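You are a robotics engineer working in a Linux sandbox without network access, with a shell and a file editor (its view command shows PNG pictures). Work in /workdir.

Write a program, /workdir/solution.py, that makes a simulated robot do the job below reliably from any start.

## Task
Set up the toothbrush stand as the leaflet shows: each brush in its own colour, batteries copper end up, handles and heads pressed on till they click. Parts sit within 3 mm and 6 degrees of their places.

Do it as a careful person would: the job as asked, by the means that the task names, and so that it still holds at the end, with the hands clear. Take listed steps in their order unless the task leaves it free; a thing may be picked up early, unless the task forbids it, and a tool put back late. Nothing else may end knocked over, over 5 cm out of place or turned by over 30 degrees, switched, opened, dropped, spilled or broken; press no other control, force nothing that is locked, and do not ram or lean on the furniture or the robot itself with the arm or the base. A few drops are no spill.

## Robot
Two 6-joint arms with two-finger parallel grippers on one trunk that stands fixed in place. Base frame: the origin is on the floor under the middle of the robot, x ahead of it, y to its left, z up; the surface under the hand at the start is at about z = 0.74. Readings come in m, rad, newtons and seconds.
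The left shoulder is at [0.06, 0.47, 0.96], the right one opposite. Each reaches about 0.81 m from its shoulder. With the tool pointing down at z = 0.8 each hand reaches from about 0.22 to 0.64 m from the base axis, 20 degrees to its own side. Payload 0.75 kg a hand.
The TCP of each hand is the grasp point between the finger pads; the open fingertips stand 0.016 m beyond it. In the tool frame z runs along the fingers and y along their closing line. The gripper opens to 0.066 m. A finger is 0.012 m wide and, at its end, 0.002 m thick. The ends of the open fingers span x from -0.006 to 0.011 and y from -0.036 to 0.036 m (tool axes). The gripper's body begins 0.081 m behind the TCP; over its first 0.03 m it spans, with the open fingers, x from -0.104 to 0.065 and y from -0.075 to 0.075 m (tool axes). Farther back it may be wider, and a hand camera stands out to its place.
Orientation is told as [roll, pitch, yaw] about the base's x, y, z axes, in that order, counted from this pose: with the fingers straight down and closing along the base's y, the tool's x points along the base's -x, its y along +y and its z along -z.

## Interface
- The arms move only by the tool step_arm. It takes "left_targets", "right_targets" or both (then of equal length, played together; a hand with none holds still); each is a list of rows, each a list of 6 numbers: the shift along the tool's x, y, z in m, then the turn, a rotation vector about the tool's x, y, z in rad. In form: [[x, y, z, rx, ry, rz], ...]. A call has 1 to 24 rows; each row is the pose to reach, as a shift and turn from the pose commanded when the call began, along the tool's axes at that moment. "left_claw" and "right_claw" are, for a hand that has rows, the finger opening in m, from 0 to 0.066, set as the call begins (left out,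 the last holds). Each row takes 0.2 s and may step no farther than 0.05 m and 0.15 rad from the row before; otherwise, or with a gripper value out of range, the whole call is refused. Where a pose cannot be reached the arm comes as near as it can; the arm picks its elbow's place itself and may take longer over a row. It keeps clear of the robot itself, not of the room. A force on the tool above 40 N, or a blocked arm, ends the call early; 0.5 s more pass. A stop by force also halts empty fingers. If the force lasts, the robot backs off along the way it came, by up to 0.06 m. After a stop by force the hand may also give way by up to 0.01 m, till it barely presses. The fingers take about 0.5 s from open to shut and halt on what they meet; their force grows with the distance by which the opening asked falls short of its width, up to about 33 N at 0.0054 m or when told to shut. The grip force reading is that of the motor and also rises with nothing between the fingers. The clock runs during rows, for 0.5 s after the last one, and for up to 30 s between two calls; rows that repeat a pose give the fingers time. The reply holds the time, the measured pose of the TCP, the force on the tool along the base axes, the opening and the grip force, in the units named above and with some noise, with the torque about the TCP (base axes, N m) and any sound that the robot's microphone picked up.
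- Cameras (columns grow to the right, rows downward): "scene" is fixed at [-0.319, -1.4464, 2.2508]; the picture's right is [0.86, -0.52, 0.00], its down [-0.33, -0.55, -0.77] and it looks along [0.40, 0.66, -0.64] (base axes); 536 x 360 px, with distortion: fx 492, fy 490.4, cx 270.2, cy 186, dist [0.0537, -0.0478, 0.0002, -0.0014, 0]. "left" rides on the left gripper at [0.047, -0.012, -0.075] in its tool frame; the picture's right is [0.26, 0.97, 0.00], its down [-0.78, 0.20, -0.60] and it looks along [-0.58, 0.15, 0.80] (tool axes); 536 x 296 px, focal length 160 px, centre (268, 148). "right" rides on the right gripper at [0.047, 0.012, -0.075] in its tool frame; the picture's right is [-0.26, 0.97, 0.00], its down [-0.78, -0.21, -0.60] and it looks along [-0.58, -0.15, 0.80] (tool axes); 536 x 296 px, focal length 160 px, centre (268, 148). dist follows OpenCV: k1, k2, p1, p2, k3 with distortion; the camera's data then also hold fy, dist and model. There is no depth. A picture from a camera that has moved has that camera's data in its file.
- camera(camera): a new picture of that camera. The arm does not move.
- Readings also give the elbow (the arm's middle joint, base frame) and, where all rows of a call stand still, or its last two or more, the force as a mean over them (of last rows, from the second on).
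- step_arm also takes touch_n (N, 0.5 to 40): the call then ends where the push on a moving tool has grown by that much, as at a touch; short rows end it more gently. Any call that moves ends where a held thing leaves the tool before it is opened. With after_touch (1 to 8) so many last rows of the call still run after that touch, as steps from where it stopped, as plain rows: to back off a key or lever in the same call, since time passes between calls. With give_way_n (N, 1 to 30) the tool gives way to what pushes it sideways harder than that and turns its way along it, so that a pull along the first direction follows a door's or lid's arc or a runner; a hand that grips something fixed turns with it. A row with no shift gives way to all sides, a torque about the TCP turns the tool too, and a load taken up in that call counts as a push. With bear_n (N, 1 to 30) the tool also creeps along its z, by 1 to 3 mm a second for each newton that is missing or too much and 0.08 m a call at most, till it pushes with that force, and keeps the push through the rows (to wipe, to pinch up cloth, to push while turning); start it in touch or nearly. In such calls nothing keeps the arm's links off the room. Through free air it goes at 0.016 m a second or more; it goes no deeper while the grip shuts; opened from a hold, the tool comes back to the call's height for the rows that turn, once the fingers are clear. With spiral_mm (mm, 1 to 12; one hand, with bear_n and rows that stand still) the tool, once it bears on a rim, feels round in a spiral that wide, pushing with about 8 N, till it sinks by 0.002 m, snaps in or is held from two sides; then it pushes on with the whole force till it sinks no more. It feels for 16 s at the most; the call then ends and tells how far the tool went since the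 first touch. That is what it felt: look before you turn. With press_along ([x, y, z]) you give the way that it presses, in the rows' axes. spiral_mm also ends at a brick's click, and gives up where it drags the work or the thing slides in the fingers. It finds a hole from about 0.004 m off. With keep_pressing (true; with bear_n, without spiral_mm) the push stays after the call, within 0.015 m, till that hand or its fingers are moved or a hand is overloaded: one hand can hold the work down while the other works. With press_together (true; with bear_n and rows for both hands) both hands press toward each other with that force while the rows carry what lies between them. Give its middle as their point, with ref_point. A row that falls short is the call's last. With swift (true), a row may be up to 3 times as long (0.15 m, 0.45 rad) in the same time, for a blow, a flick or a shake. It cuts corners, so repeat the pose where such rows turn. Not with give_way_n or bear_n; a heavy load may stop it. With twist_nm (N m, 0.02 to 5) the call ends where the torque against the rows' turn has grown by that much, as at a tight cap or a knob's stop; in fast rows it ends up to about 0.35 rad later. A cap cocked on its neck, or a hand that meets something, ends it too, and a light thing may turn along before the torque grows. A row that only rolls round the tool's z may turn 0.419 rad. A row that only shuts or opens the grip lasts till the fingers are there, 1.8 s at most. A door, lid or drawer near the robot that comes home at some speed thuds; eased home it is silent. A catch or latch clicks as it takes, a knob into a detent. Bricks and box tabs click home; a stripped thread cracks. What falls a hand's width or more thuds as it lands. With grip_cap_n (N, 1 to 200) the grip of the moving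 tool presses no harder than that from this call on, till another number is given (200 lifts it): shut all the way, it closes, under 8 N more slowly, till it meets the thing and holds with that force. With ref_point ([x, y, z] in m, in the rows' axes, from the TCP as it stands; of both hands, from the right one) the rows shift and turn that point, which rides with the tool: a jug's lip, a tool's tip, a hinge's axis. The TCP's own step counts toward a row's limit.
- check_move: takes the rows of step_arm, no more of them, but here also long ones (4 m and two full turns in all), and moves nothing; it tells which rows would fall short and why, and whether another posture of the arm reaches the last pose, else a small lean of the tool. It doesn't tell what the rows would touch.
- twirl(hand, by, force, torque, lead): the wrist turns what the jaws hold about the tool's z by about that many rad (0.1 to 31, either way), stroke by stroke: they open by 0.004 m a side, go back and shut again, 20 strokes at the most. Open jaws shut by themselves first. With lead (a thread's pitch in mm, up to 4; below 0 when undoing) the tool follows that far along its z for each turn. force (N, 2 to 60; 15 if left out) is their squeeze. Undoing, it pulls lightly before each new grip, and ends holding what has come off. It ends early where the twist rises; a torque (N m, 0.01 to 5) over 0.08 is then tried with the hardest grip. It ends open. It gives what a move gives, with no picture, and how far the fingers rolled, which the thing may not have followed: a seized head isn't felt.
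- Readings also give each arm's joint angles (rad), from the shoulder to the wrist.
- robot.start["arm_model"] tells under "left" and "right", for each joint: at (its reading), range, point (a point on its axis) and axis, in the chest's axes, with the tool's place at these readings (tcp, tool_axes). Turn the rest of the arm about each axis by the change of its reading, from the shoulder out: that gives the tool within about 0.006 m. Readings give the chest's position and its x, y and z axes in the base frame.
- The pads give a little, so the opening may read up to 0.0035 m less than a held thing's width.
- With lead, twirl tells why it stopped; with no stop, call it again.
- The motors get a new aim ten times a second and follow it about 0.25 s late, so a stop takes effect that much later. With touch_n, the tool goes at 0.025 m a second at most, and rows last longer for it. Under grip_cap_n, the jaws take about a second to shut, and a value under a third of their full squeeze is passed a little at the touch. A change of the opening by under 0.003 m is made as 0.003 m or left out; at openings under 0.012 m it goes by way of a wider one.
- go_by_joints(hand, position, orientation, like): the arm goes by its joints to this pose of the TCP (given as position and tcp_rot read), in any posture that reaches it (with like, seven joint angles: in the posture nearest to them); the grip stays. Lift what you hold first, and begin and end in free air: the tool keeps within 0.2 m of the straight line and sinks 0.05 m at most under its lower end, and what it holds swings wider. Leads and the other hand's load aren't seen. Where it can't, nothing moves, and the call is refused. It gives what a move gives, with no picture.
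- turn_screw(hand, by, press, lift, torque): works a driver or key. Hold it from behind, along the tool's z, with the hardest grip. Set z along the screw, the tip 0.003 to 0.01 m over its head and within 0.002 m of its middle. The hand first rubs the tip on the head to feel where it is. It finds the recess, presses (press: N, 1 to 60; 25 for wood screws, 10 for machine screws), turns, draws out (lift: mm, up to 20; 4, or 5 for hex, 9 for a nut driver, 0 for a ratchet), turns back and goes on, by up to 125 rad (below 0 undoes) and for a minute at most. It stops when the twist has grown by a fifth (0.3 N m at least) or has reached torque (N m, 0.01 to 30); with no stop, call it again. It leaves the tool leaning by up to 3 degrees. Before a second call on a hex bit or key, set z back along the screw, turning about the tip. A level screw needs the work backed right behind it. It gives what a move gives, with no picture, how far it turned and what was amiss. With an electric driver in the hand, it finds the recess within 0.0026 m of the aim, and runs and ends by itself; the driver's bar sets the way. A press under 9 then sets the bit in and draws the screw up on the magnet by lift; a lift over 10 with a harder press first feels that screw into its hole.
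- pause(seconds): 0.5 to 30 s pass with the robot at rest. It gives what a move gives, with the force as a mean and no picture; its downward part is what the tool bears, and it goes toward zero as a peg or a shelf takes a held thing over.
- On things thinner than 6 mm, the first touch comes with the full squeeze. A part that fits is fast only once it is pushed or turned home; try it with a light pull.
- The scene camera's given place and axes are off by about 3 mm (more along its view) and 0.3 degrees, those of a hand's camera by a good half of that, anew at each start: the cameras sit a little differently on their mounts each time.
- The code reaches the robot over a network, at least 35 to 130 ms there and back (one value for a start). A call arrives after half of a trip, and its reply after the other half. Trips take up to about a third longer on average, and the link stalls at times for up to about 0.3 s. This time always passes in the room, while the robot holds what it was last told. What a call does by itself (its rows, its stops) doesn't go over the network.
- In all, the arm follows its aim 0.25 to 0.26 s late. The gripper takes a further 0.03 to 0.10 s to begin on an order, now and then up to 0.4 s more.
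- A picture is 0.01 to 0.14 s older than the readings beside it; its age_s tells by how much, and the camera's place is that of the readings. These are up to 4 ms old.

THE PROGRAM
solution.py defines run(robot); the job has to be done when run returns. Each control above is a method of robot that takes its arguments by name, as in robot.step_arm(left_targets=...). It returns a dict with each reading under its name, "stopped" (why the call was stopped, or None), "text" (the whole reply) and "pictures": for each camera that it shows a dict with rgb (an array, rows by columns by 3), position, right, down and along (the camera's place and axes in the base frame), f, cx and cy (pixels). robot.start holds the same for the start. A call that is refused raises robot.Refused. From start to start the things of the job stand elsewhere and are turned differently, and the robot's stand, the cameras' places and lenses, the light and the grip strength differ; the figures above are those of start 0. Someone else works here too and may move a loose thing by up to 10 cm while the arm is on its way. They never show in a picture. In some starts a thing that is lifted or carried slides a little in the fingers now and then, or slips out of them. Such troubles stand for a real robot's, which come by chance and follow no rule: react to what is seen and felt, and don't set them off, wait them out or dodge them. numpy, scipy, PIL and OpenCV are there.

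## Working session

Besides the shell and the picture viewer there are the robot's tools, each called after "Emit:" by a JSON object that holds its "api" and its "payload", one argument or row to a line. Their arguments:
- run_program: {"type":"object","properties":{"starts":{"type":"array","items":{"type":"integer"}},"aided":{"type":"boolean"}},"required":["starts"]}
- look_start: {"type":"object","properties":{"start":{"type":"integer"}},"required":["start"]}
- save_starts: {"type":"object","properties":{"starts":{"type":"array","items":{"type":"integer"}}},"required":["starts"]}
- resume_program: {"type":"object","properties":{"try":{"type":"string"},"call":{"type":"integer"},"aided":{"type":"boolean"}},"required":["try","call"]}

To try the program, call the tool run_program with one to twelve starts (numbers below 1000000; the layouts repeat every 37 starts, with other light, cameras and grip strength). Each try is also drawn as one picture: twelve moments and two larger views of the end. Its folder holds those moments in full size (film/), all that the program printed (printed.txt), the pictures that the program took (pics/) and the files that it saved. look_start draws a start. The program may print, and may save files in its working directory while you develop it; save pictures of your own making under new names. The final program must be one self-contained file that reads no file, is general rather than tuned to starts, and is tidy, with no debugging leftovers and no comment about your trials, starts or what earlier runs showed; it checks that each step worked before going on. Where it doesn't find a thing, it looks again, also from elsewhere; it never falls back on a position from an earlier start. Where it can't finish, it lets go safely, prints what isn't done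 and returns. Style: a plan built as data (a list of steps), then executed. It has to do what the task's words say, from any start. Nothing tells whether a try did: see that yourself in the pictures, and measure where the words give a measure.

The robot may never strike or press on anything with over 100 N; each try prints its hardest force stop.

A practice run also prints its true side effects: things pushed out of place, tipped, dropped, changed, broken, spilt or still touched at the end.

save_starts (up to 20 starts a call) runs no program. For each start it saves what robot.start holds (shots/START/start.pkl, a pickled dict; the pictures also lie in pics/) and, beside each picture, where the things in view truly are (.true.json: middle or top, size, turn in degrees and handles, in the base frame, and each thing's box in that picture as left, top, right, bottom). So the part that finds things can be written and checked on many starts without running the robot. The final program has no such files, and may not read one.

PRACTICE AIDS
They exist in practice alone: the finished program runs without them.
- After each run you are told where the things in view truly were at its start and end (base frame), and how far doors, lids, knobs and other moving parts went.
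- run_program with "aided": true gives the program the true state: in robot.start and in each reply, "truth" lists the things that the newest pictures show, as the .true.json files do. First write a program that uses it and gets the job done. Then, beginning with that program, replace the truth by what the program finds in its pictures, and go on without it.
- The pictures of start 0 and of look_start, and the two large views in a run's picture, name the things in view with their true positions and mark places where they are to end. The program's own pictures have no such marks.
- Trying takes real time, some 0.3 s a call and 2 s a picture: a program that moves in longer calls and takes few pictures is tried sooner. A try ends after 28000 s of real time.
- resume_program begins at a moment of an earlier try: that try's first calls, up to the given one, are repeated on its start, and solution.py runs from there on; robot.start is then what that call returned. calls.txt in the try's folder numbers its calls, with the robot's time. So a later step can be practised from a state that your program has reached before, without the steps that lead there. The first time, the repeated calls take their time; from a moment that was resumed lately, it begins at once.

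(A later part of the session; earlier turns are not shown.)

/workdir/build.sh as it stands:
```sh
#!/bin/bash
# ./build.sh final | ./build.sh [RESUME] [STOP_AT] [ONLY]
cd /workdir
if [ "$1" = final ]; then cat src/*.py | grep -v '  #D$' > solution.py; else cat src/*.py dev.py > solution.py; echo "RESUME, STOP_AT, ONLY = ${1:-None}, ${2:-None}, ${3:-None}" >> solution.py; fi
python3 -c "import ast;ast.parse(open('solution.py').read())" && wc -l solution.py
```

```bash
cd /workdir && cat runs/034_start99/notes.txt | tail -32; ./build.sh
```

```text
580    snap 6 poor: tube 0.23/65
580 front yellow head 0.829 -1.0
580 held [4.5, -0.0, 18.8] -0.295 0.68
584 slip 0.9087577 0.0 0
584 front yellow head 0.818 0.0
584 held [4.5, 0.0, 18.8] -0.365 0.625
584 hover [0.1, 0.4, 22.1] 0.625
585 down [1.2, 1.0, 12.1] [0.0, 0.0, 0.0]
586 slip 0.15753432 0.0 0
586    snap 8 poor: yellow head 0.45/201
586 front yellow head 0.659 -23.0
586 held [4.5, 0.0, 18.7] -0.335 0.448
586 square 22.1
589 slip 0.7408079 0.0 0
589 front yellow head 0.698 -5.0
589 held [4.9, 0.1, 18.7] 0.36 0.716
593 slip 0.85870755 0.0 0
593 front yellow head 0.727 1.0
593 held [4.9, 0.1, 18.6] 0.372 0.658
593 hover [-0.5, 0.5, 20.6] 0.658
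594 down [0.5, 0.0, 11.2] [0.0, 0.0, 0.0]
595 slip 0.82741976 0.0 0
595 front yellow head 0.738 1.0
595 held [4.9, 0.1, 18.6] 0.344 0.601
595 square 0.004
597 push 4 [2.1, 2.3, 3.1] [-1.4, -2.9, 13.3] 
598 HEARD snap
598 push 8 [1.3, 1.4, -1.0] [3.7, 5.4, 20.2] snap
601 placed yellow head [-38.7, -97.4, 134.0] 0.601
601 == park right
602 == park left
605 real 82.5 cpu 9.4
1703 solution.py
```

Emit:
{"api": "run_program", "payload": {
  "starts": [94,113,114,115,116,117,118,119,120,121,122,123],
  "aided": true
}}

```text
start 94: the program ran to its end; ended at 914 s after 599 calls; force stops 0; side effects: none; picture: runs/035_start94/film.png
truly, at the start (base frame, m): toothbrush stand middle [0.555, 0.054, 0.755], turned -83.0 degrees; sand timer middle [0.741, 0.385, 0.79], turned -75.0 degrees; mint toothpaste tube middle [0.631, -0.271, 0.81], turned -91.0 degrees; rinsing beaker middle [0.712, 0.497, 0.788], turned -75.0 degrees; battery cup middle [0.628, 0.385, 0.769], turned -75.0 degrees; toothbrush battery middle [0.508, 0.486, 0.773], turned -75.0 degrees; battery cup middle [0.595, 0.509, 0.769], turned -75.0 degrees; toothbrush battery middle [0.524, 0.424, 0.773], turned -75.0 degrees; battery cup middle [0.644, 0.323, 0.769], turned -75.0 degrees; toothbrush battery middle [0.541, 0.362, 0.773], turned -75.0 degrees; battery cup middle [0.611, 0.447, 0.769], turned -75.0 degrees; toothbrush battery middle [0.557, 0.3, 0.773], turned -75.0 degrees; brush handle middle [0.527, -0.236, 0.8], turned -91.0 degrees; brush head middle [0.417, -0.362, 0.785], turned -91.0 degrees; brush handle middle [0.524, -0.364, 0.8], turned -91.0 degrees; brush head middle [0.419, -0.298, 0.785], turned -91.0 degrees
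truly, at the end (base frame, m): toothbrush stand middle [0.322, 0.005, 0.755], turned -71.0 degrees; mint toothpaste tube middle [0.35, 0.02, 0.818], turned -71.0 degrees; rinsing beaker middle [0.379, -0.068, 0.796], turned -86.0 degrees; battery cup middle [0.318, -0.1, 0.777], turned -99.0 degrees; brush head middle [0.253, 0.084, 0.913], turned -73.0 degrees; brush head middle [0.274, 0.023, 0.914], turned -70.0 degrees; brush handle middle [0.297, -0.038, 0.842], turned -72.0 degrees; brush head middle [0.295, -0.038, 0.913], turned -71.0 degrees; brush handle middle [0.318, -0.1, 0.842], turned -71.0 degrees; brush head middle [0.316, -0.1, 0.913], turned -70.0 degrees; brush board middle [0.53, -0.27, 0.752], turned -91.0 degrees; battery board middle [0.638, 0.42, 0.75], turned -75.0 degrees

start 113: the program ran to its end; ended at 966 s after 634 calls; force stops 0; side effects: none; picture: runs/035_start113/film.png
truly, at the start (base frame, m): toothbrush stand middle [0.536, 0.07, 0.755], turned -78.0 degrees; sand timer middle [0.712, 0.315, 0.79], turned -98.0 degrees; mint toothpaste tube middle [0.64, -0.28, 0.81], turned -90.0 degrees; rinsing beaker middle [0.727, 0.429, 0.788], turned -98.0 degrees; battery cup middle [0.607, 0.357, 0.769], turned -98.0 degrees; toothbrush battery middle [0.535, 0.496, 0.773], turned -98.0 degrees; battery cup middle [0.624, 0.484, 0.769], turned -98.0 degrees; toothbrush battery middle [0.526, 0.433, 0.773], turned -98.0 degrees; battery cup middle [0.598, 0.294, 0.769], turned -98.0 degrees; toothbrush battery middle [0.518, 0.369, 0.773], turned -98.0 degrees; battery cup middle [0.615, 0.421, 0.769], turned -98.0 degrees; toothbrush battery middle [0.509, 0.306, 0.773], turned -98.0 degrees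; brush handle middle [0.535, -0.248, 0.8], turned -90.0 degrees; brush head middle [0.428, -0.376, 0.785], turned -90.0 degrees; brush handle middle [0.535, -0.376, 0.8], turned -90.0 degrees; brush head middle [0.428, -0.312, 0.785], turned -90.0 degrees
truly, at the end (base frame, m): toothbrush stand middle [0.325, -0.015, 0.755], turned -71.0 degrees; sand timer middle [0.327, 0.08, 0.798], turned -64.0 degrees; mint toothpaste tube middle [0.353, 0.0, 0.818], turned -72.0 degrees; rinsing beaker middle [0.381, -0.088, 0.796], turned -110.0 degrees; battery cup middle [0.299, -0.058, 0.777], turned -76.0 degrees; battery cup middle [0.32, -0.12, 0.777], turned -108.0 degrees; brush handle middle [0.258, 0.065, 0.842], turned -71.0 degrees; brush head middle [0.256, 0.065, 0.913], turned -73.0 degrees; brush handle middle [0.279, 0.003, 0.842], turned -71.0 degrees; brush head middle [0.277, 0.003, 0.913], turned -72.0 degrees; brush handle middle [0.299, -0.058, 0.842], turned -71.0 degrees; brush head middle [0.297, -0.059, 0.913], turned -72.0 degrees; brush handle middle [0.32, -0.12, 0.842], turned -71.0 degrees; brush head middle [0.318, -0.121, 0.913], turned -72.0 degrees; brush board middle [0.539, -0.279, 0.752], turned -90.0 degrees; battery board middle [0.632, 0.386, 0.75], turned -98.0 degrees

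start 114: the program ran to its end; ended at 910 s after 586 calls; force stops 0; side effects: none; picture: runs/035_start114/film.png
truly, at the start (base frame, m): toothbrush stand middle [0.587, 0.05, 0.755], turned -80.0 degrees; sand timer middle [0.742, 0.313, 0.79], turned -100.0 degrees; mint toothpaste tube middle [0.64, -0.28, 0.81], turned -90.0 degrees; rinsing beaker middle [0.761, 0.426, 0.788], turned -100.0 degrees; battery cup middle [0.638, 0.359, 0.769], turned -100.0 degrees; toothbrush battery middle [0.571, 0.5, 0.773], turned -100.0 degrees; battery cup middle [0.659, 0.485, 0.769], turned -100.0 degrees; toothbrush battery middle [0.56, 0.437, 0.773], turned -100.0 degrees; battery cup middle [0.627, 0.296, 0.769], turned -100.0 degrees; toothbrush battery middle [0.549, 0.374, 0.773], turned -100.0 degrees; battery cup middle [0.649, 0.422, 0.769], turned -100.0 degrees; toothbrush battery middle [0.538, 0.311, 0.773], turned -100.0 degrees; brush handle middle [0.535, -0.248, 0.8], turned -90.0 degrees; brush head middle [0.428, -0.376, 0.785], turned -90.0 degrees; brush handle middle [0.535, -0.376, 0.8], turned -90.0 degrees; brush head middle [0.428, -0.312, 0.785], turned -90.0 degrees
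truly, at the end (base frame, m): toothbrush stand middle [0.319, -0.015, 0.755], turned -72.0 degrees; sand timer middle [0.323, 0.08, 0.798], turned -67.0 degrees; mint toothpaste tube middle [0.347, 0.0, 0.818], turned -72.0 degrees; rinsing beaker middle [0.374, -0.089, 0.796], turned -97.0 degrees; battery cup middle [0.312, -0.118, 0.777], turned -96.0 degrees; brush handle middle [0.254, 0.067, 0.842], turned -71.0 degrees; brush head middle [0.252, 0.067, 0.913], turned -72.0 degrees; brush handle middle [0.274, 0.005, 0.842], turned -73.0 degrees; brush head middle [0.272, 0.005, 0.913], turned -72.0 degrees; brush handle middle [0.292, -0.058, 0.842], turned -72.0 degrees; brush head middle [0.291, -0.058, 0.913], turned -73.0 degrees; brush handle middle [0.312, -0.119, 0.842], turned -72.0 degrees; brush head middle [0.311, -0.119, 0.913], turned -71.0 degrees; brush board middle [0.538, -0.28, 0.752], turned -90.0 degrees

start 115: the program ran to its end; ended at 906 s after 586 calls; force stops 0; side effects: none; picture: runs/035_start115/film.png
truly, at the start (base frame, m): toothbrush stand middle [0.562, 0.061, 0.755], turned -80.0 degrees; sand timer middle [0.765, 0.356, 0.79], turned -89.0 degrees; mint toothpaste tube middle [0.64, -0.28, 0.81], turned -90.0 degrees; rinsing beaker middle [0.763, 0.471, 0.788], turned -89.0 degrees; battery cup middle [0.655, 0.381, 0.769], turned -89.0 degrees; battery cup middle [0.652, 0.509, 0.769], turned -89.0 degrees; toothbrush battery middle [0.563, 0.443, 0.773], turned -89.0 degrees; battery cup middle [0.656, 0.317, 0.769], turned -89.0 degrees; toothbrush battery middle [0.565, 0.379, 0.773], turned -89.0 degrees; battery cup middle [0.653, 0.445, 0.769], turned -89.0 degrees; toothbrush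 battery middle [0.566, 0.315, 0.773], turned -89.0 degrees; brush handle middle [0.535, -0.248, 0.8], turned -90.0 degrees; brush head middle [0.428, -0.376, 0.785], turned -90.0 degrees; brush handle middle [0.535, -0.376, 0.8], turned -90.0 degrees; brush head middle [0.428, -0.312, 0.785], turned -90.0 degrees; brush handle middle [0.535, -0.184, 0.8], turned -90.0 degrees
truly, at the end (base frame, m): toothbrush stand middle [0.319, -0.011, 0.755], turned -67.0 degrees; sand timer middle [0.314, 0.085, 0.798], turned -38.0 degrees; mint toothpaste tube middle [0.347, 0.007, 0.818], turned -66.0 degrees; rinsing beaker middle [0.381, -0.079, 0.796], turned -79.0 degrees; battery cup middle [0.246, 0.065, 0.777], turned -57.0 degrees; battery cup middle [0.297, -0.055, 0.777], turned -66.0 degrees; battery cup middle [0.323, -0.115, 0.777], turned -85.0 degrees; brush handle middle [0.246, 0.065, 0.842], turned -65.0 degrees; brush head middle [0.244, 0.064, 0.913], turned -64.0 degrees; brush handle middle [0.272, 0.004, 0.842], turned -66.0 degrees; brush head middle [0.27, 0.004, 0.913], turned -67.0 degrees; brush handle middle [0.297, -0.055, 0.842], turned -67.0 degrees; brush head middle [0.296, -0.056, 0.913], turned -67.0 degrees; brush handle middle [0.323, -0.115, 0.842], turned -68.0 degrees; brush head middle [0.321, -0.116, 0.913], turned -66.0 degrees; brush board middle [0.54, -0.278, 0.752], turned -90.0 degrees

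start 116: the program ran to its end; ended at 917 s after 605 calls; force stops 0; side effects: none; picture: runs/035_start116/film.png
truly, at the start (base frame, m): toothbrush stand middle [0.574, 0.048, 0.755], turned -95.0 degrees; sand timer middle [0.757, 0.33, 0.79], turned -89.0 degrees; mint toothpaste tube middle [0.64, -0.28, 0.81], turned -90.0 degrees; rinsing beaker middle [0.756, 0.445, 0.788], turned -89.0 degrees; battery cup middle [0.647, 0.357, 0.769], turned -89.0 degrees; toothbrush battery middle [0.555, 0.484, 0.773], turned -89.0 degrees; battery cup middle [0.645, 0.485, 0.769], turned -89.0 degrees; toothbrush battery middle [0.556, 0.42, 0.773], turned -89.0 degrees; battery cup middle [0.647, 0.293, 0.769], turned -89.0 degrees; toothbrush battery middle [0.557, 0.356, 0.773], turned -89.0 degrees; battery cup middle [0.646, 0.421, 0.769], turned -89.0 degrees; toothbrush battery middle [0.557, 0.292, 0.773], turned -89.0 degrees; brush handle middle [0.535, -0.248, 0.8], turned -90.0 degrees; brush head middle [0.428, -0.376, 0.785], turned -90.0 degrees; brush handle middle [0.535, -0.376, 0.8], turned -90.0 degrees; brush head middle [0.428, -0.312, 0.785], turned -90.0 degrees
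truly, at the end (base frame, m): toothbrush stand middle [0.322, -0.019, 0.755], turned -75.0 degrees; sand timer middle [0.329, 0.076, 0.798], turned -45.0 degrees; mint toothpaste tube middle [0.351, -0.006, 0.818], turned -75.0 degrees; rinsing beaker middle [0.373, -0.096, 0.796], turned -90.0 degrees; battery cup middle [0.26, 0.066, 0.777], turned -44.0 degrees; battery cup middle [0.293, -0.061, 0.777], turned -75.0 degrees; battery cup middle [0.31, -0.123, 0.777], turned -117.0 degrees; brush handle middle [0.26, 0.066, 0.842], turned -74.0 degrees; brush head middle [0.258, 0.065, 0.913], turned -74.0 degrees; brush handle middle [0.277, 0.003, 0.842], turned -75.0 degrees; brush head middle [0.275, 0.002, 0.913], turned -75.0 degrees; brush handle middle [0.293, -0.061, 0.842], turned -75.0 degrees; brush head middle [0.291, -0.061, 0.913], turned -74.0 degrees; brush handle middle [0.31, -0.123, 0.842], turned -75.0 degrees; brush head middle [0.308, -0.124, 0.913], turned -75.0 degrees; brush board middle [0.539, -0.279, 0.752], turned -90.0 degrees
Trouble in fit cup yellow - the yellow cup is not where it was

start 117: the program ran to its end; ended at 976 s after 648 calls; force stops 0; side effects: none; picture: runs/035_start117/film.png
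truly, at the start (base frame, m): toothbrush stand middle [0.559, 0.034, 0.755], turned -86.0 degrees; sand timer middle [0.757, 0.388, 0.79], turned -69.0 degrees; mint toothpaste tube middle [0.64, -0.28, 0.81], turned -90.0 degrees; rinsing beaker middle [0.716, 0.496, 0.788], turned -69.0 degrees; battery cup middle [0.644, 0.375, 0.769], turned -69.0 degrees; toothbrush battery middle [0.515, 0.462, 0.773], turned -69.0 degrees; battery cup middle [0.599, 0.495, 0.769], turned -69.0 degrees; toothbrush battery middle [0.537, 0.403, 0.773], turned -69.0 degrees; battery cup middle [0.667, 0.315, 0.769], turned -69.0 degrees; toothbrush battery middle [0.56, 0.343, 0.773], turned -69.0 degrees; battery cup middle [0.622, 0.435, 0.769], turned -69.0 degrees; toothbrush battery middle [0.583, 0.283, 0.773], turned -69.0 degrees; brush handle middle [0.535, -0.248, 0.8], turned -90.0 degrees; brush head middle [0.428, -0.376, 0.785], turned -90.0 degrees; brush handle middle [0.535, -0.376, 0.8], turned -90.0 degrees; brush head middle [0.428, -0.312, 0.785], turned -90.0 degrees
truly, at the end (base frame, m): toothbrush stand middle [0.324, -0.016, 0.755], turned -73.0 degrees; sand timer middle [0.328, 0.079, 0.798], turned -38.0 degrees; mint toothpaste tube middle [0.353, -0.002, 0.818], turned -73.0 degrees; rinsing beaker middle [0.378, -0.091, 0.796], turned -83.0 degrees; battery cup middle [0.259, 0.067, 0.777], turned -20.0 degrees; battery cup middle [0.278, 0.004, 0.777], turned -82.0 degrees; battery cup middle [0.297, -0.058, 0.777], turned -82.0 degrees; battery cup middle [0.315, -0.12, 0.777], turned -113.0 degrees; brush handle middle [0.259, 0.067, 0.842], turned -72.0 degrees; brush head middle [0.257, 0.066, 0.913], turned -73.0 degrees; brush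 handle middle [0.278, 0.004, 0.842], turned -73.0 degrees; brush head middle [0.276, 0.003, 0.913], turned -72.0 degrees; brush handle middle [0.297, -0.059, 0.842], turned -73.0 degrees; brush head middle [0.295, -0.059, 0.913], turned -72.0 degrees; brush handle middle [0.315, -0.12, 0.842], turned -73.0 degrees; brush head middle [0.314, -0.121, 0.913], turned -74.0 degrees
Trouble in drag left - the stand is not where it was

start 118: the program ran to its end; ended at 1029 s after 644 calls; force stops 0; side effects: none; picture: runs/035_start118/film.png
truly, at the start (base frame, m): toothbrush stand middle [0.593, 0.044, 0.755], turned -99.0 degrees; sand timer middle [0.75, 0.381, 0.79], turned -71.0 degrees; mint toothpaste tube middle [0.64, -0.28, 0.81], turned -90.0 degrees; rinsing beaker middle [0.713, 0.491, 0.788], turned -71.0 degrees; battery cup middle [0.637, 0.373, 0.769], turned -71.0 degrees; toothbrush battery middle [0.51, 0.466, 0.773], turned -71.0 degrees; battery cup middle [0.596, 0.494, 0.769], turned -71.0 degrees; toothbrush battery middle [0.531, 0.405, 0.773], turned -71.0 degrees; battery cup middle [0.657, 0.312, 0.769], turned -71.0 degrees; toothbrush battery middle [0.551, 0.344, 0.773], turned -71.0 degrees; battery cup middle [0.616, 0.434, 0.769], turned -71.0 degrees; toothbrush battery middle [0.572, 0.284, 0.773], turned -71.0 degrees; brush handle middle [0.535, -0.248, 0.8], turned -90.0 degrees; brush head middle [0.428, -0.376, 0.785], turned -90.0 degrees; brush handle middle [0.535, -0.376, 0.8], turned -90.0 degrees; brush head middle [0.428, -0.312, 0.785], turned -90.0 degrees
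truly, at the end (base frame, m): toothbrush stand middle [0.33, -0.013, 0.755], turned -76.0 degrees; sand timer middle [0.339, 0.081, 0.798], turned -41.0 degrees; mint toothpaste tube middle [0.36, 0.0, 0.818], turned -76.0 degrees; rinsing beaker middle [0.38, -0.091, 0.796], turned -148.0 degrees; battery cup middle [0.316, -0.117, 0.777], turned -104.0 degrees; brush handle middle [0.269, 0.073, 0.842], turned -76.0 degrees; brush head middle [0.267, 0.072, 0.913], turned -77.0 degrees; brush handle middle [0.285, 0.01, 0.842], turned -76.0 degrees; brush head middle [0.283, 0.009, 0.913], turned -76.0 degrees; brush handle middle [0.301, -0.054, 0.842], turned -76.0 degrees; brush head middle [0.299, -0.054, 0.913], turned -77.0 degrees; brush handle middle [0.316, -0.117, 0.842], turned -77.0 degrees; brush head middle [0.314, -0.117, 0.913], turned -76.0 degrees; brush board middle [0.539, -0.281, 0.752], turned -90.0 degrees; battery board middle [0.645, 0.41, 0.75], turned -71.0 degrees
Trouble in fit beaker None - the beaker is not where it was

start 119: the program ran to its end; ended at 925 s after 597 calls; force stops 0; side effects: none; picture: runs/035_start119/film.png
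truly, at the start (base frame, m): toothbrush stand middle [0.552, 0.026, 0.755], turned -87.0 degrees; sand timer middle [0.772, 0.332, 0.79], turned -85.0 degrees; mint toothpaste tube middle [0.632, -0.263, 0.81], turned -89.0 degrees; rinsing beaker middle [0.761, 0.446, 0.788], turned -85.0 degrees; battery cup middle [0.659, 0.35, 0.769], turned -85.0 degrees; toothbrush battery middle [0.558, 0.469, 0.773], turned -85.0 degrees; battery cup middle [0.648, 0.477, 0.769], turned -85.0 degrees; toothbrush battery middle [0.564, 0.405, 0.773], turned -85.0 degrees; battery cup middle [0.665, 0.286, 0.769], turned -85.0 degrees; toothbrush battery middle [0.57, 0.341, 0.773], turned -85.0 degrees; battery cup middle [0.654, 0.413, 0.769], turned -85.0 degrees; toothbrush battery middle [0.576, 0.278, 0.773], turned -85.0 degrees; brush handle middle [0.527, -0.232, 0.8], turned -89.0 degrees; brush head middle [0.421, -0.361, 0.785], turned -89.0 degrees; brush handle middle [0.528, -0.36, 0.8], turned -89.0 degrees; brush head middle [0.42, -0.297, 0.785], turned -89.0 degrees
truly, at the end (base frame, m): toothbrush stand middle [0.326, 0.004, 0.755], turned -73.0 degrees; sand timer middle [0.33, 0.098, 0.798], turned -38.0 degrees; mint toothpaste tube middle [0.355, 0.017, 0.818], turned -73.0 degrees; rinsing beaker middle [0.38, -0.072, 0.796], turned -83.0 degrees; battery cup middle [0.299, -0.038, 0.777], turned -81.0 degrees; battery cup middle [0.318, -0.101, 0.777], turned -113.0 degrees; brush handle middle [0.261, 0.086, 0.842], turned -73.0 degrees; brush head middle [0.259, 0.086, 0.913], turned -74.0 degrees; brush handle middle [0.28, 0.024, 0.842], turned -75.0 degrees; brush head middle [0.279, 0.024, 0.913], turned -73.0 degrees; brush handle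 middle [0.299, -0.038, 0.842], turned -73.0 degrees; brush head middle [0.297, -0.039, 0.913], turned -72.0 degrees; brush handle middle [0.318, -0.101, 0.842], turned -73.0 degrees; brush head middle [0.317, -0.101, 0.913], turned -72.0 degrees; brush board middle [0.532, -0.262, 0.752], turned -90.0 degrees

start 120: the program ran to its end; ended at 955 s after 632 calls; force stops 0; side effects: none; picture: runs/035_start120/film.png
truly, at the start (base frame, m): toothbrush stand middle [0.577, 0.004, 0.755], turned -90.0 degrees; sand timer middle [0.7, 0.332, 0.79], turned -91.0 degrees; mint toothpaste tube middle [0.631, -0.287, 0.81], turned -92.0 degrees; rinsing beaker middle [0.701, 0.447, 0.788], turned -91.0 degrees; battery cup middle [0.59, 0.362, 0.769], turned -91.0 degrees; toothbrush battery middle [0.502, 0.491, 0.773], turned -91.0 degrees; battery cup middle [0.592, 0.49, 0.769], turned -91.0 degrees; toothbrush battery middle [0.501, 0.427, 0.773], turned -91.0 degrees; battery cup middle [0.589, 0.298, 0.769], turned -91.0 degrees; toothbrush battery middle [0.5, 0.363, 0.773], turned -91.0 degrees; battery cup middle [0.591, 0.426, 0.769], turned -91.0 degrees; toothbrush battery middle [0.499, 0.299, 0.773], turned -91.0 degrees; brush handle middle [0.527, -0.252, 0.8], turned -92.0 degrees; brush head middle [0.416, -0.377, 0.785], turned -92.0 degrees; brush handle middle [0.523, -0.38, 0.8], turned -92.0 degrees; brush head middle [0.418, -0.313, 0.785], turned -92.0 degrees
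truly, at the end (base frame, m): toothbrush stand middle [0.322, -0.01, 0.755], turned -74.0 degrees; sand timer middle [0.328, 0.085, 0.798], turned -45.0 degrees; mint toothpaste tube middle [0.352, 0.003, 0.818], turned -73.0 degrees; rinsing beaker middle [0.375, -0.087, 0.796], turned -75.0 degrees; battery cup middle [0.313, -0.115, 0.777], turned -111.0 degrees; brush handle middle [0.259, 0.072, 0.842], turned -74.0 degrees; brush head middle [0.257, 0.072, 0.913], turned -76.0 degrees; brush handle middle [0.276, 0.01, 0.842], turned -75.0 degrees; brush head middle [0.274, 0.01, 0.913], turned -72.0 degrees; brush handle middle [0.294, -0.052, 0.842], turned -74.0 degrees; brush head middle [0.293, -0.053, 0.913], turned -72.0 degrees; brush handle middle [0.313, -0.115, 0.842], turned -74.0 degrees; brush head middle [0.311, -0.115, 0.913], turned -74.0 degrees; brush board middle [0.53, -0.282, 0.752], turned -92.0 degrees; battery board middle [0.61, 0.394, 0.75], turned -91.0 degrees

start 121: the program ran to its end; ended at 979 s after 617 calls; force stops 0; side effects: none; picture: runs/035_start121/film.png
truly, at the start (base frame, m): toothbrush stand middle [0.543, 0.013, 0.755], turned -79.0 degrees; sand timer middle [0.769, 0.357, 0.79], turned -78.0 degrees; mint toothpaste tube middle [0.64, -0.28, 0.81], turned -90.0 degrees; rinsing beaker middle [0.745, 0.469, 0.788], turned -78.0 degrees; battery cup middle [0.656, 0.361, 0.769], turned -78.0 degrees; toothbrush battery middle [0.541, 0.467, 0.773], turned -78.0 degrees; battery cup middle [0.629, 0.486, 0.769], turned -78.0 degrees; toothbrush battery middle [0.554, 0.405, 0.773], turned -78.0 degrees; battery cup middle [0.669, 0.299, 0.769], turned -78.0 degrees; toothbrush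 battery middle [0.568, 0.342, 0.773], turned -78.0 degrees; battery cup middle [0.642, 0.424, 0.769], turned -78.0 degrees; toothbrush battery middle [0.581, 0.28, 0.773], turned -78.0 degrees; brush handle middle [0.535, -0.248, 0.8], turned -90.0 degrees; brush head middle [0.428, -0.376, 0.785], turned -90.0 degrees; brush handle middle [0.535, -0.376, 0.8], turned -90.0 degrees; brush head middle [0.428, -0.312, 0.785], turned -90.0 degrees
truly, at the end (base frame, m): toothbrush stand middle [0.319, -0.016, 0.755], turned -74.0 degrees; sand timer middle [0.325, 0.08, 0.798], turned -31.0 degrees; mint toothpaste tube middle [0.348, -0.002, 0.818], turned -75.0 degrees; rinsing beaker middle [0.372, -0.092, 0.796], turned -77.0 degrees; battery cup middle [0.256, 0.068, 0.777], turned -33.0 degrees; battery cup middle [0.31, -0.12, 0.777], turned -92.0 degrees; brush handle middle [0.256, 0.068, 0.842], turned -73.0 degrees; brush head middle [0.254, 0.067, 0.913], turned -74.0 degrees; brush handle middle [0.274, 0.006, 0.842], turned -75.0 degrees; brush head middle [0.272, 0.005, 0.913], turned -74.0 degrees; brush handle middle [0.292, -0.057, 0.842], turned -74.0 degrees; brush head middle [0.29, -0.058, 0.913], turned -75.0 degrees; brush handle middle [0.31, -0.12, 0.842], turned -74.0 degrees; brush head middle [0.308, -0.12, 0.913], turned -73.0 degrees; brush board middle [0.54, -0.28, 0.752], turned -90.0 degrees
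Trouble in fit cup green - the green cup is not where it was

start 122: the program ran to its end; ended at 884 s after 586 calls; force stops 0; side effects: none; picture: runs/035_start122/film.png
truly, at the start (base frame, m): toothbrush stand middle [0.554, 0.038, 0.755], turned -99.0 degrees; sand timer middle [0.722, 0.304, 0.79], turned -95.0 degrees; mint toothpaste tube middle [0.64, -0.28, 0.81], turned -90.0 degrees; rinsing beaker middle [0.733, 0.418, 0.788], turned -95.0 degrees; battery cup middle [0.615, 0.342, 0.769], turned -95.0 degrees; toothbrush battery middle [0.538, 0.478, 0.773], turned -95.0 degrees; battery cup middle [0.627, 0.47, 0.769], turned -95.0 degrees; toothbrush battery middle [0.532, 0.415, 0.773], turned -95.0 degrees; battery cup middle [0.609, 0.279, 0.769], turned -95.0 degrees; toothbrush battery middle [0.526, 0.351, 0.773], turned -95.0 degrees; battery cup middle [0.621, 0.406, 0.769], turned -95.0 degrees; toothbrush battery middle [0.519, 0.287, 0.773], turned -95.0 degrees; brush handle middle [0.535, -0.248, 0.8], turned -90.0 degrees; brush head middle [0.428, -0.376, 0.785], turned -90.0 degrees; brush handle middle [0.535, -0.376, 0.8], turned -90.0 degrees; brush head middle [0.428, -0.312, 0.785], turned -90.0 degrees
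truly, at the end (base frame, m): toothbrush stand middle [0.32, -0.02, 0.755], turned -73.0 degrees; sand timer middle [0.325, 0.076, 0.798], turned -63.0 degrees; mint toothpaste tube middle [0.349, -0.006, 0.818], turned -73.0 degrees; rinsing beaker middle [0.374, -0.095, 0.796], turned -93.0 degrees; battery cup middle [0.255, 0.062, 0.777], turned -63.0 degrees; battery cup middle [0.275, 0.0, 0.777], turned -112.0 degrees; battery cup middle [0.293, -0.062, 0.777], turned -73.0 degrees; battery cup middle [0.312, -0.124, 0.777], turned -103.0 degrees; brush handle middle [0.255, 0.062, 0.842], turned -74.0 degrees; brush head middle [0.253, 0.061, 0.913], turned -74.0 degrees; brush handle middle [0.275, 0.0, 0.842], turned -73.0 degrees; brush head middle [0.273, -0.001, 0.913], turned -73.0 degrees; brush handle middle [0.293, -0.062, 0.842], turned -74.0 degrees; brush head middle [0.291, -0.063, 0.913], turned -72.0 degrees; brush handle middle [0.312, -0.124, 0.842], turned -74.0 degrees; brush head middle [0.31, -0.125, 0.913], turned -71.0 degrees
Trouble in drag left - the stand is not where it was

start 123: the program ran to its end; ended at 923 s after 596 calls; force stops 0; side effects: none; picture: runs/035_start123/film.png
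truly, at the start (base frame, m): toothbrush stand middle [0.578, 0.054, 0.755], turned -100.0 degrees; sand timer middle [0.711, 0.352, 0.79], turned -89.0 degrees; mint toothpaste tube middle [0.64, -0.28, 0.81], turned -90.0 degrees; rinsing beaker middle [0.71, 0.467, 0.788], turned -89.0 degrees; battery cup middle [0.601, 0.379, 0.769], turned -89.0 degrees; toothbrush battery middle [0.51, 0.506, 0.773], turned -89.0 degrees; battery cup middle [0.6, 0.507, 0.769], turned -89.0 degrees; toothbrush battery middle [0.51, 0.442, 0.773], turned -89.0 degrees; battery cup middle [0.602, 0.315, 0.769], turned -89.0 degrees; toothbrush battery middle [0.511, 0.378, 0.773], turned -89.0 degrees; battery cup middle [0.6, 0.443, 0.769], turned -89.0 degrees; toothbrush battery middle [0.512, 0.314, 0.773], turned -89.0 degrees; brush handle middle [0.535, -0.248, 0.8], turned -90.0 degrees; brush head middle [0.428, -0.376, 0.785], turned -90.0 degrees; brush handle middle [0.535, -0.376, 0.8], turned -90.0 degrees; brush head middle [0.428, -0.312, 0.785], turned -90.0 degrees
truly, at the end (base frame, m): toothbrush stand middle [0.314, -0.02, 0.755], turned -74.0 degrees; sand timer middle [0.321, 0.074, 0.798], turned -45.0 degrees; mint toothpaste tube middle [0.343, -0.006, 0.818], turned -75.0 degrees; rinsing beaker middle [0.366, -0.096, 0.796], turned -89.0 degrees; battery cup middle [0.269, 0.0, 0.777], turned -104.0 degrees; battery cup middle [0.285, -0.062, 0.777], turned -74.0 degrees; battery cup middle [0.303, -0.124, 0.777], turned -98.0 degrees; brush handle middle [0.251, 0.063, 0.842], turned -74.0 degrees; brush head middle [0.249, 0.062, 0.913], turned -76.0 degrees; brush handle middle [0.269, 0.0, 0.842], turned -75.0 degrees; brush head middle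 [0.267, 0.0, 0.913], turned -75.0 degrees; brush handle middle [0.285, -0.062, 0.842], turned -75.0 degrees; brush head middle [0.284, -0.062, 0.913], turned -75.0 degrees; brush handle middle [0.303, -0.124, 0.842], turned -75.0 degrees; brush head middle [0.302, -0.124, 0.913], turned -75.0 degrees; brush board middle [0.541, -0.28, 0.752], turned -90.0 degrees
Trouble in fit cup yellow - the yellow cup is not where it was
```

```bash
cd /workdir && ls runs | tail -14 && python3 j.py 035 && diff -rq src old/src_033; ls DROP 2>/dev/null; tail -1 solution.py
```

```text
033_start99
034_start99
035_start113
035_start114
035_start115
035_start116
035_start117
035_start118
035_start119
035_start120
035_start121
035_start122
035_start123
035_start94
035_start113 park left 633 | 19/19 max 2.0mm yaw +0,+0,+0,+0,-2,-1,-1,-1,-1 
   tries drag3 bat2 han3 | slips -4.5,0@139 | fronts 
035_start114 park left 585 | 19/19 max 2.4mm yaw +1,-1,+0,+0,+0,+0,-1,+1,+0 
   tries drag3 tub2 | slips 4.5,0@389 | fronts 
035_start115 park left 585 | 19/19 max 1.5mm yaw +2,+1,+0,-1,+3,+0,+0,+1,+1 
   tries drag3 tub2 | slips  | fronts 0.40,30@499 0.45,1@503 0.42,1@505
035_start116 park left 604 | 19/19 max 1.0mm yaw +1,+0,+0,+0,+1,+0,+1,+0,+0 
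   tries drag3 | slips  | fronts 
    154 TROUBLE the yellow cup is not where it was
035_start117 park left 647 | 19/19 max 1.2mm yaw +1,+0,+0,+0,+0,+1,+1,-1,+0 
   tries drag4 han2 han4 | slips  | fronts 
    35 TROUBLE the stand is not where it was
035_start118 park left 643 | 19/19 max 1.1mm yaw +0,+0,+0,-1,-1,+0,-1,+0,+0 
   tries drag3 tim2 han3 han2 | slips 0.5,2@519 | fronts 
    69 TROUBLE the beaker is not where it was
035_start119 park left 596 | 19/19 max 1.5mm yaw +0,-2,+0,+0,-1,+0,+1,+1,+0 
   tries drag3 drag2 | slips  | fronts 
035_start120 park left 631 | 19/19 max 1.3mm yaw +0,-1,+0,+0,-2,+2,+2,+0,+1 
   tries drag3 tim2 drag2 han2 han2 | slips  | fronts 
035_start121 park left 616 | 19/19 max 1.3mm yaw +1,-1,+0,+0,+0,+0,-1,+1,-1 
   tries drag3 tim2 han2 | slips  | fronts 
    189 TROUBLE the green cup is not where it was
035_start122 park left 585 | 19/19 max 0.9mm yaw -1,+0,-1,-1,-1,+0,+1,+2,+0 
   tries drag4 | slips 2.0,0@296 | fronts 
    33 TROUBLE the stand is not where it was
035_start123 park left 595 | 19/19 max 1.7mm yaw +0,-1,-1,-1,-2,-1,-1,-1,-1 
   tries drag3 bat2 han2 | slips  | fronts 
    146 TROUBLE the yellow cup is not where it was
035_start94 park left 598 | 19/19 max 1.2mm yaw +1,-1,-1,+0,-2,+1,+0,+1,+0 
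   tries drag3 | slips  | fronts 
Files src/d_arm.py and old/src_033/d_arm.py differ
Files src/e_see.py and old/src_033/e_see.py differ
Files src/h_job.py and old/src_033/h_job.py differ
RESUME, STOP_AT, ONLY = None, None, None
```

```bash
cd /workdir && cp -r src old/src_035 && ./build.sh final && cp solution.py old/final_b.py && ./build.sh && echo "1 timer tube beaker cup battery handle head cup battery handle head" > DROP
```

```text
1576 solution.py
1703 solution.py
```

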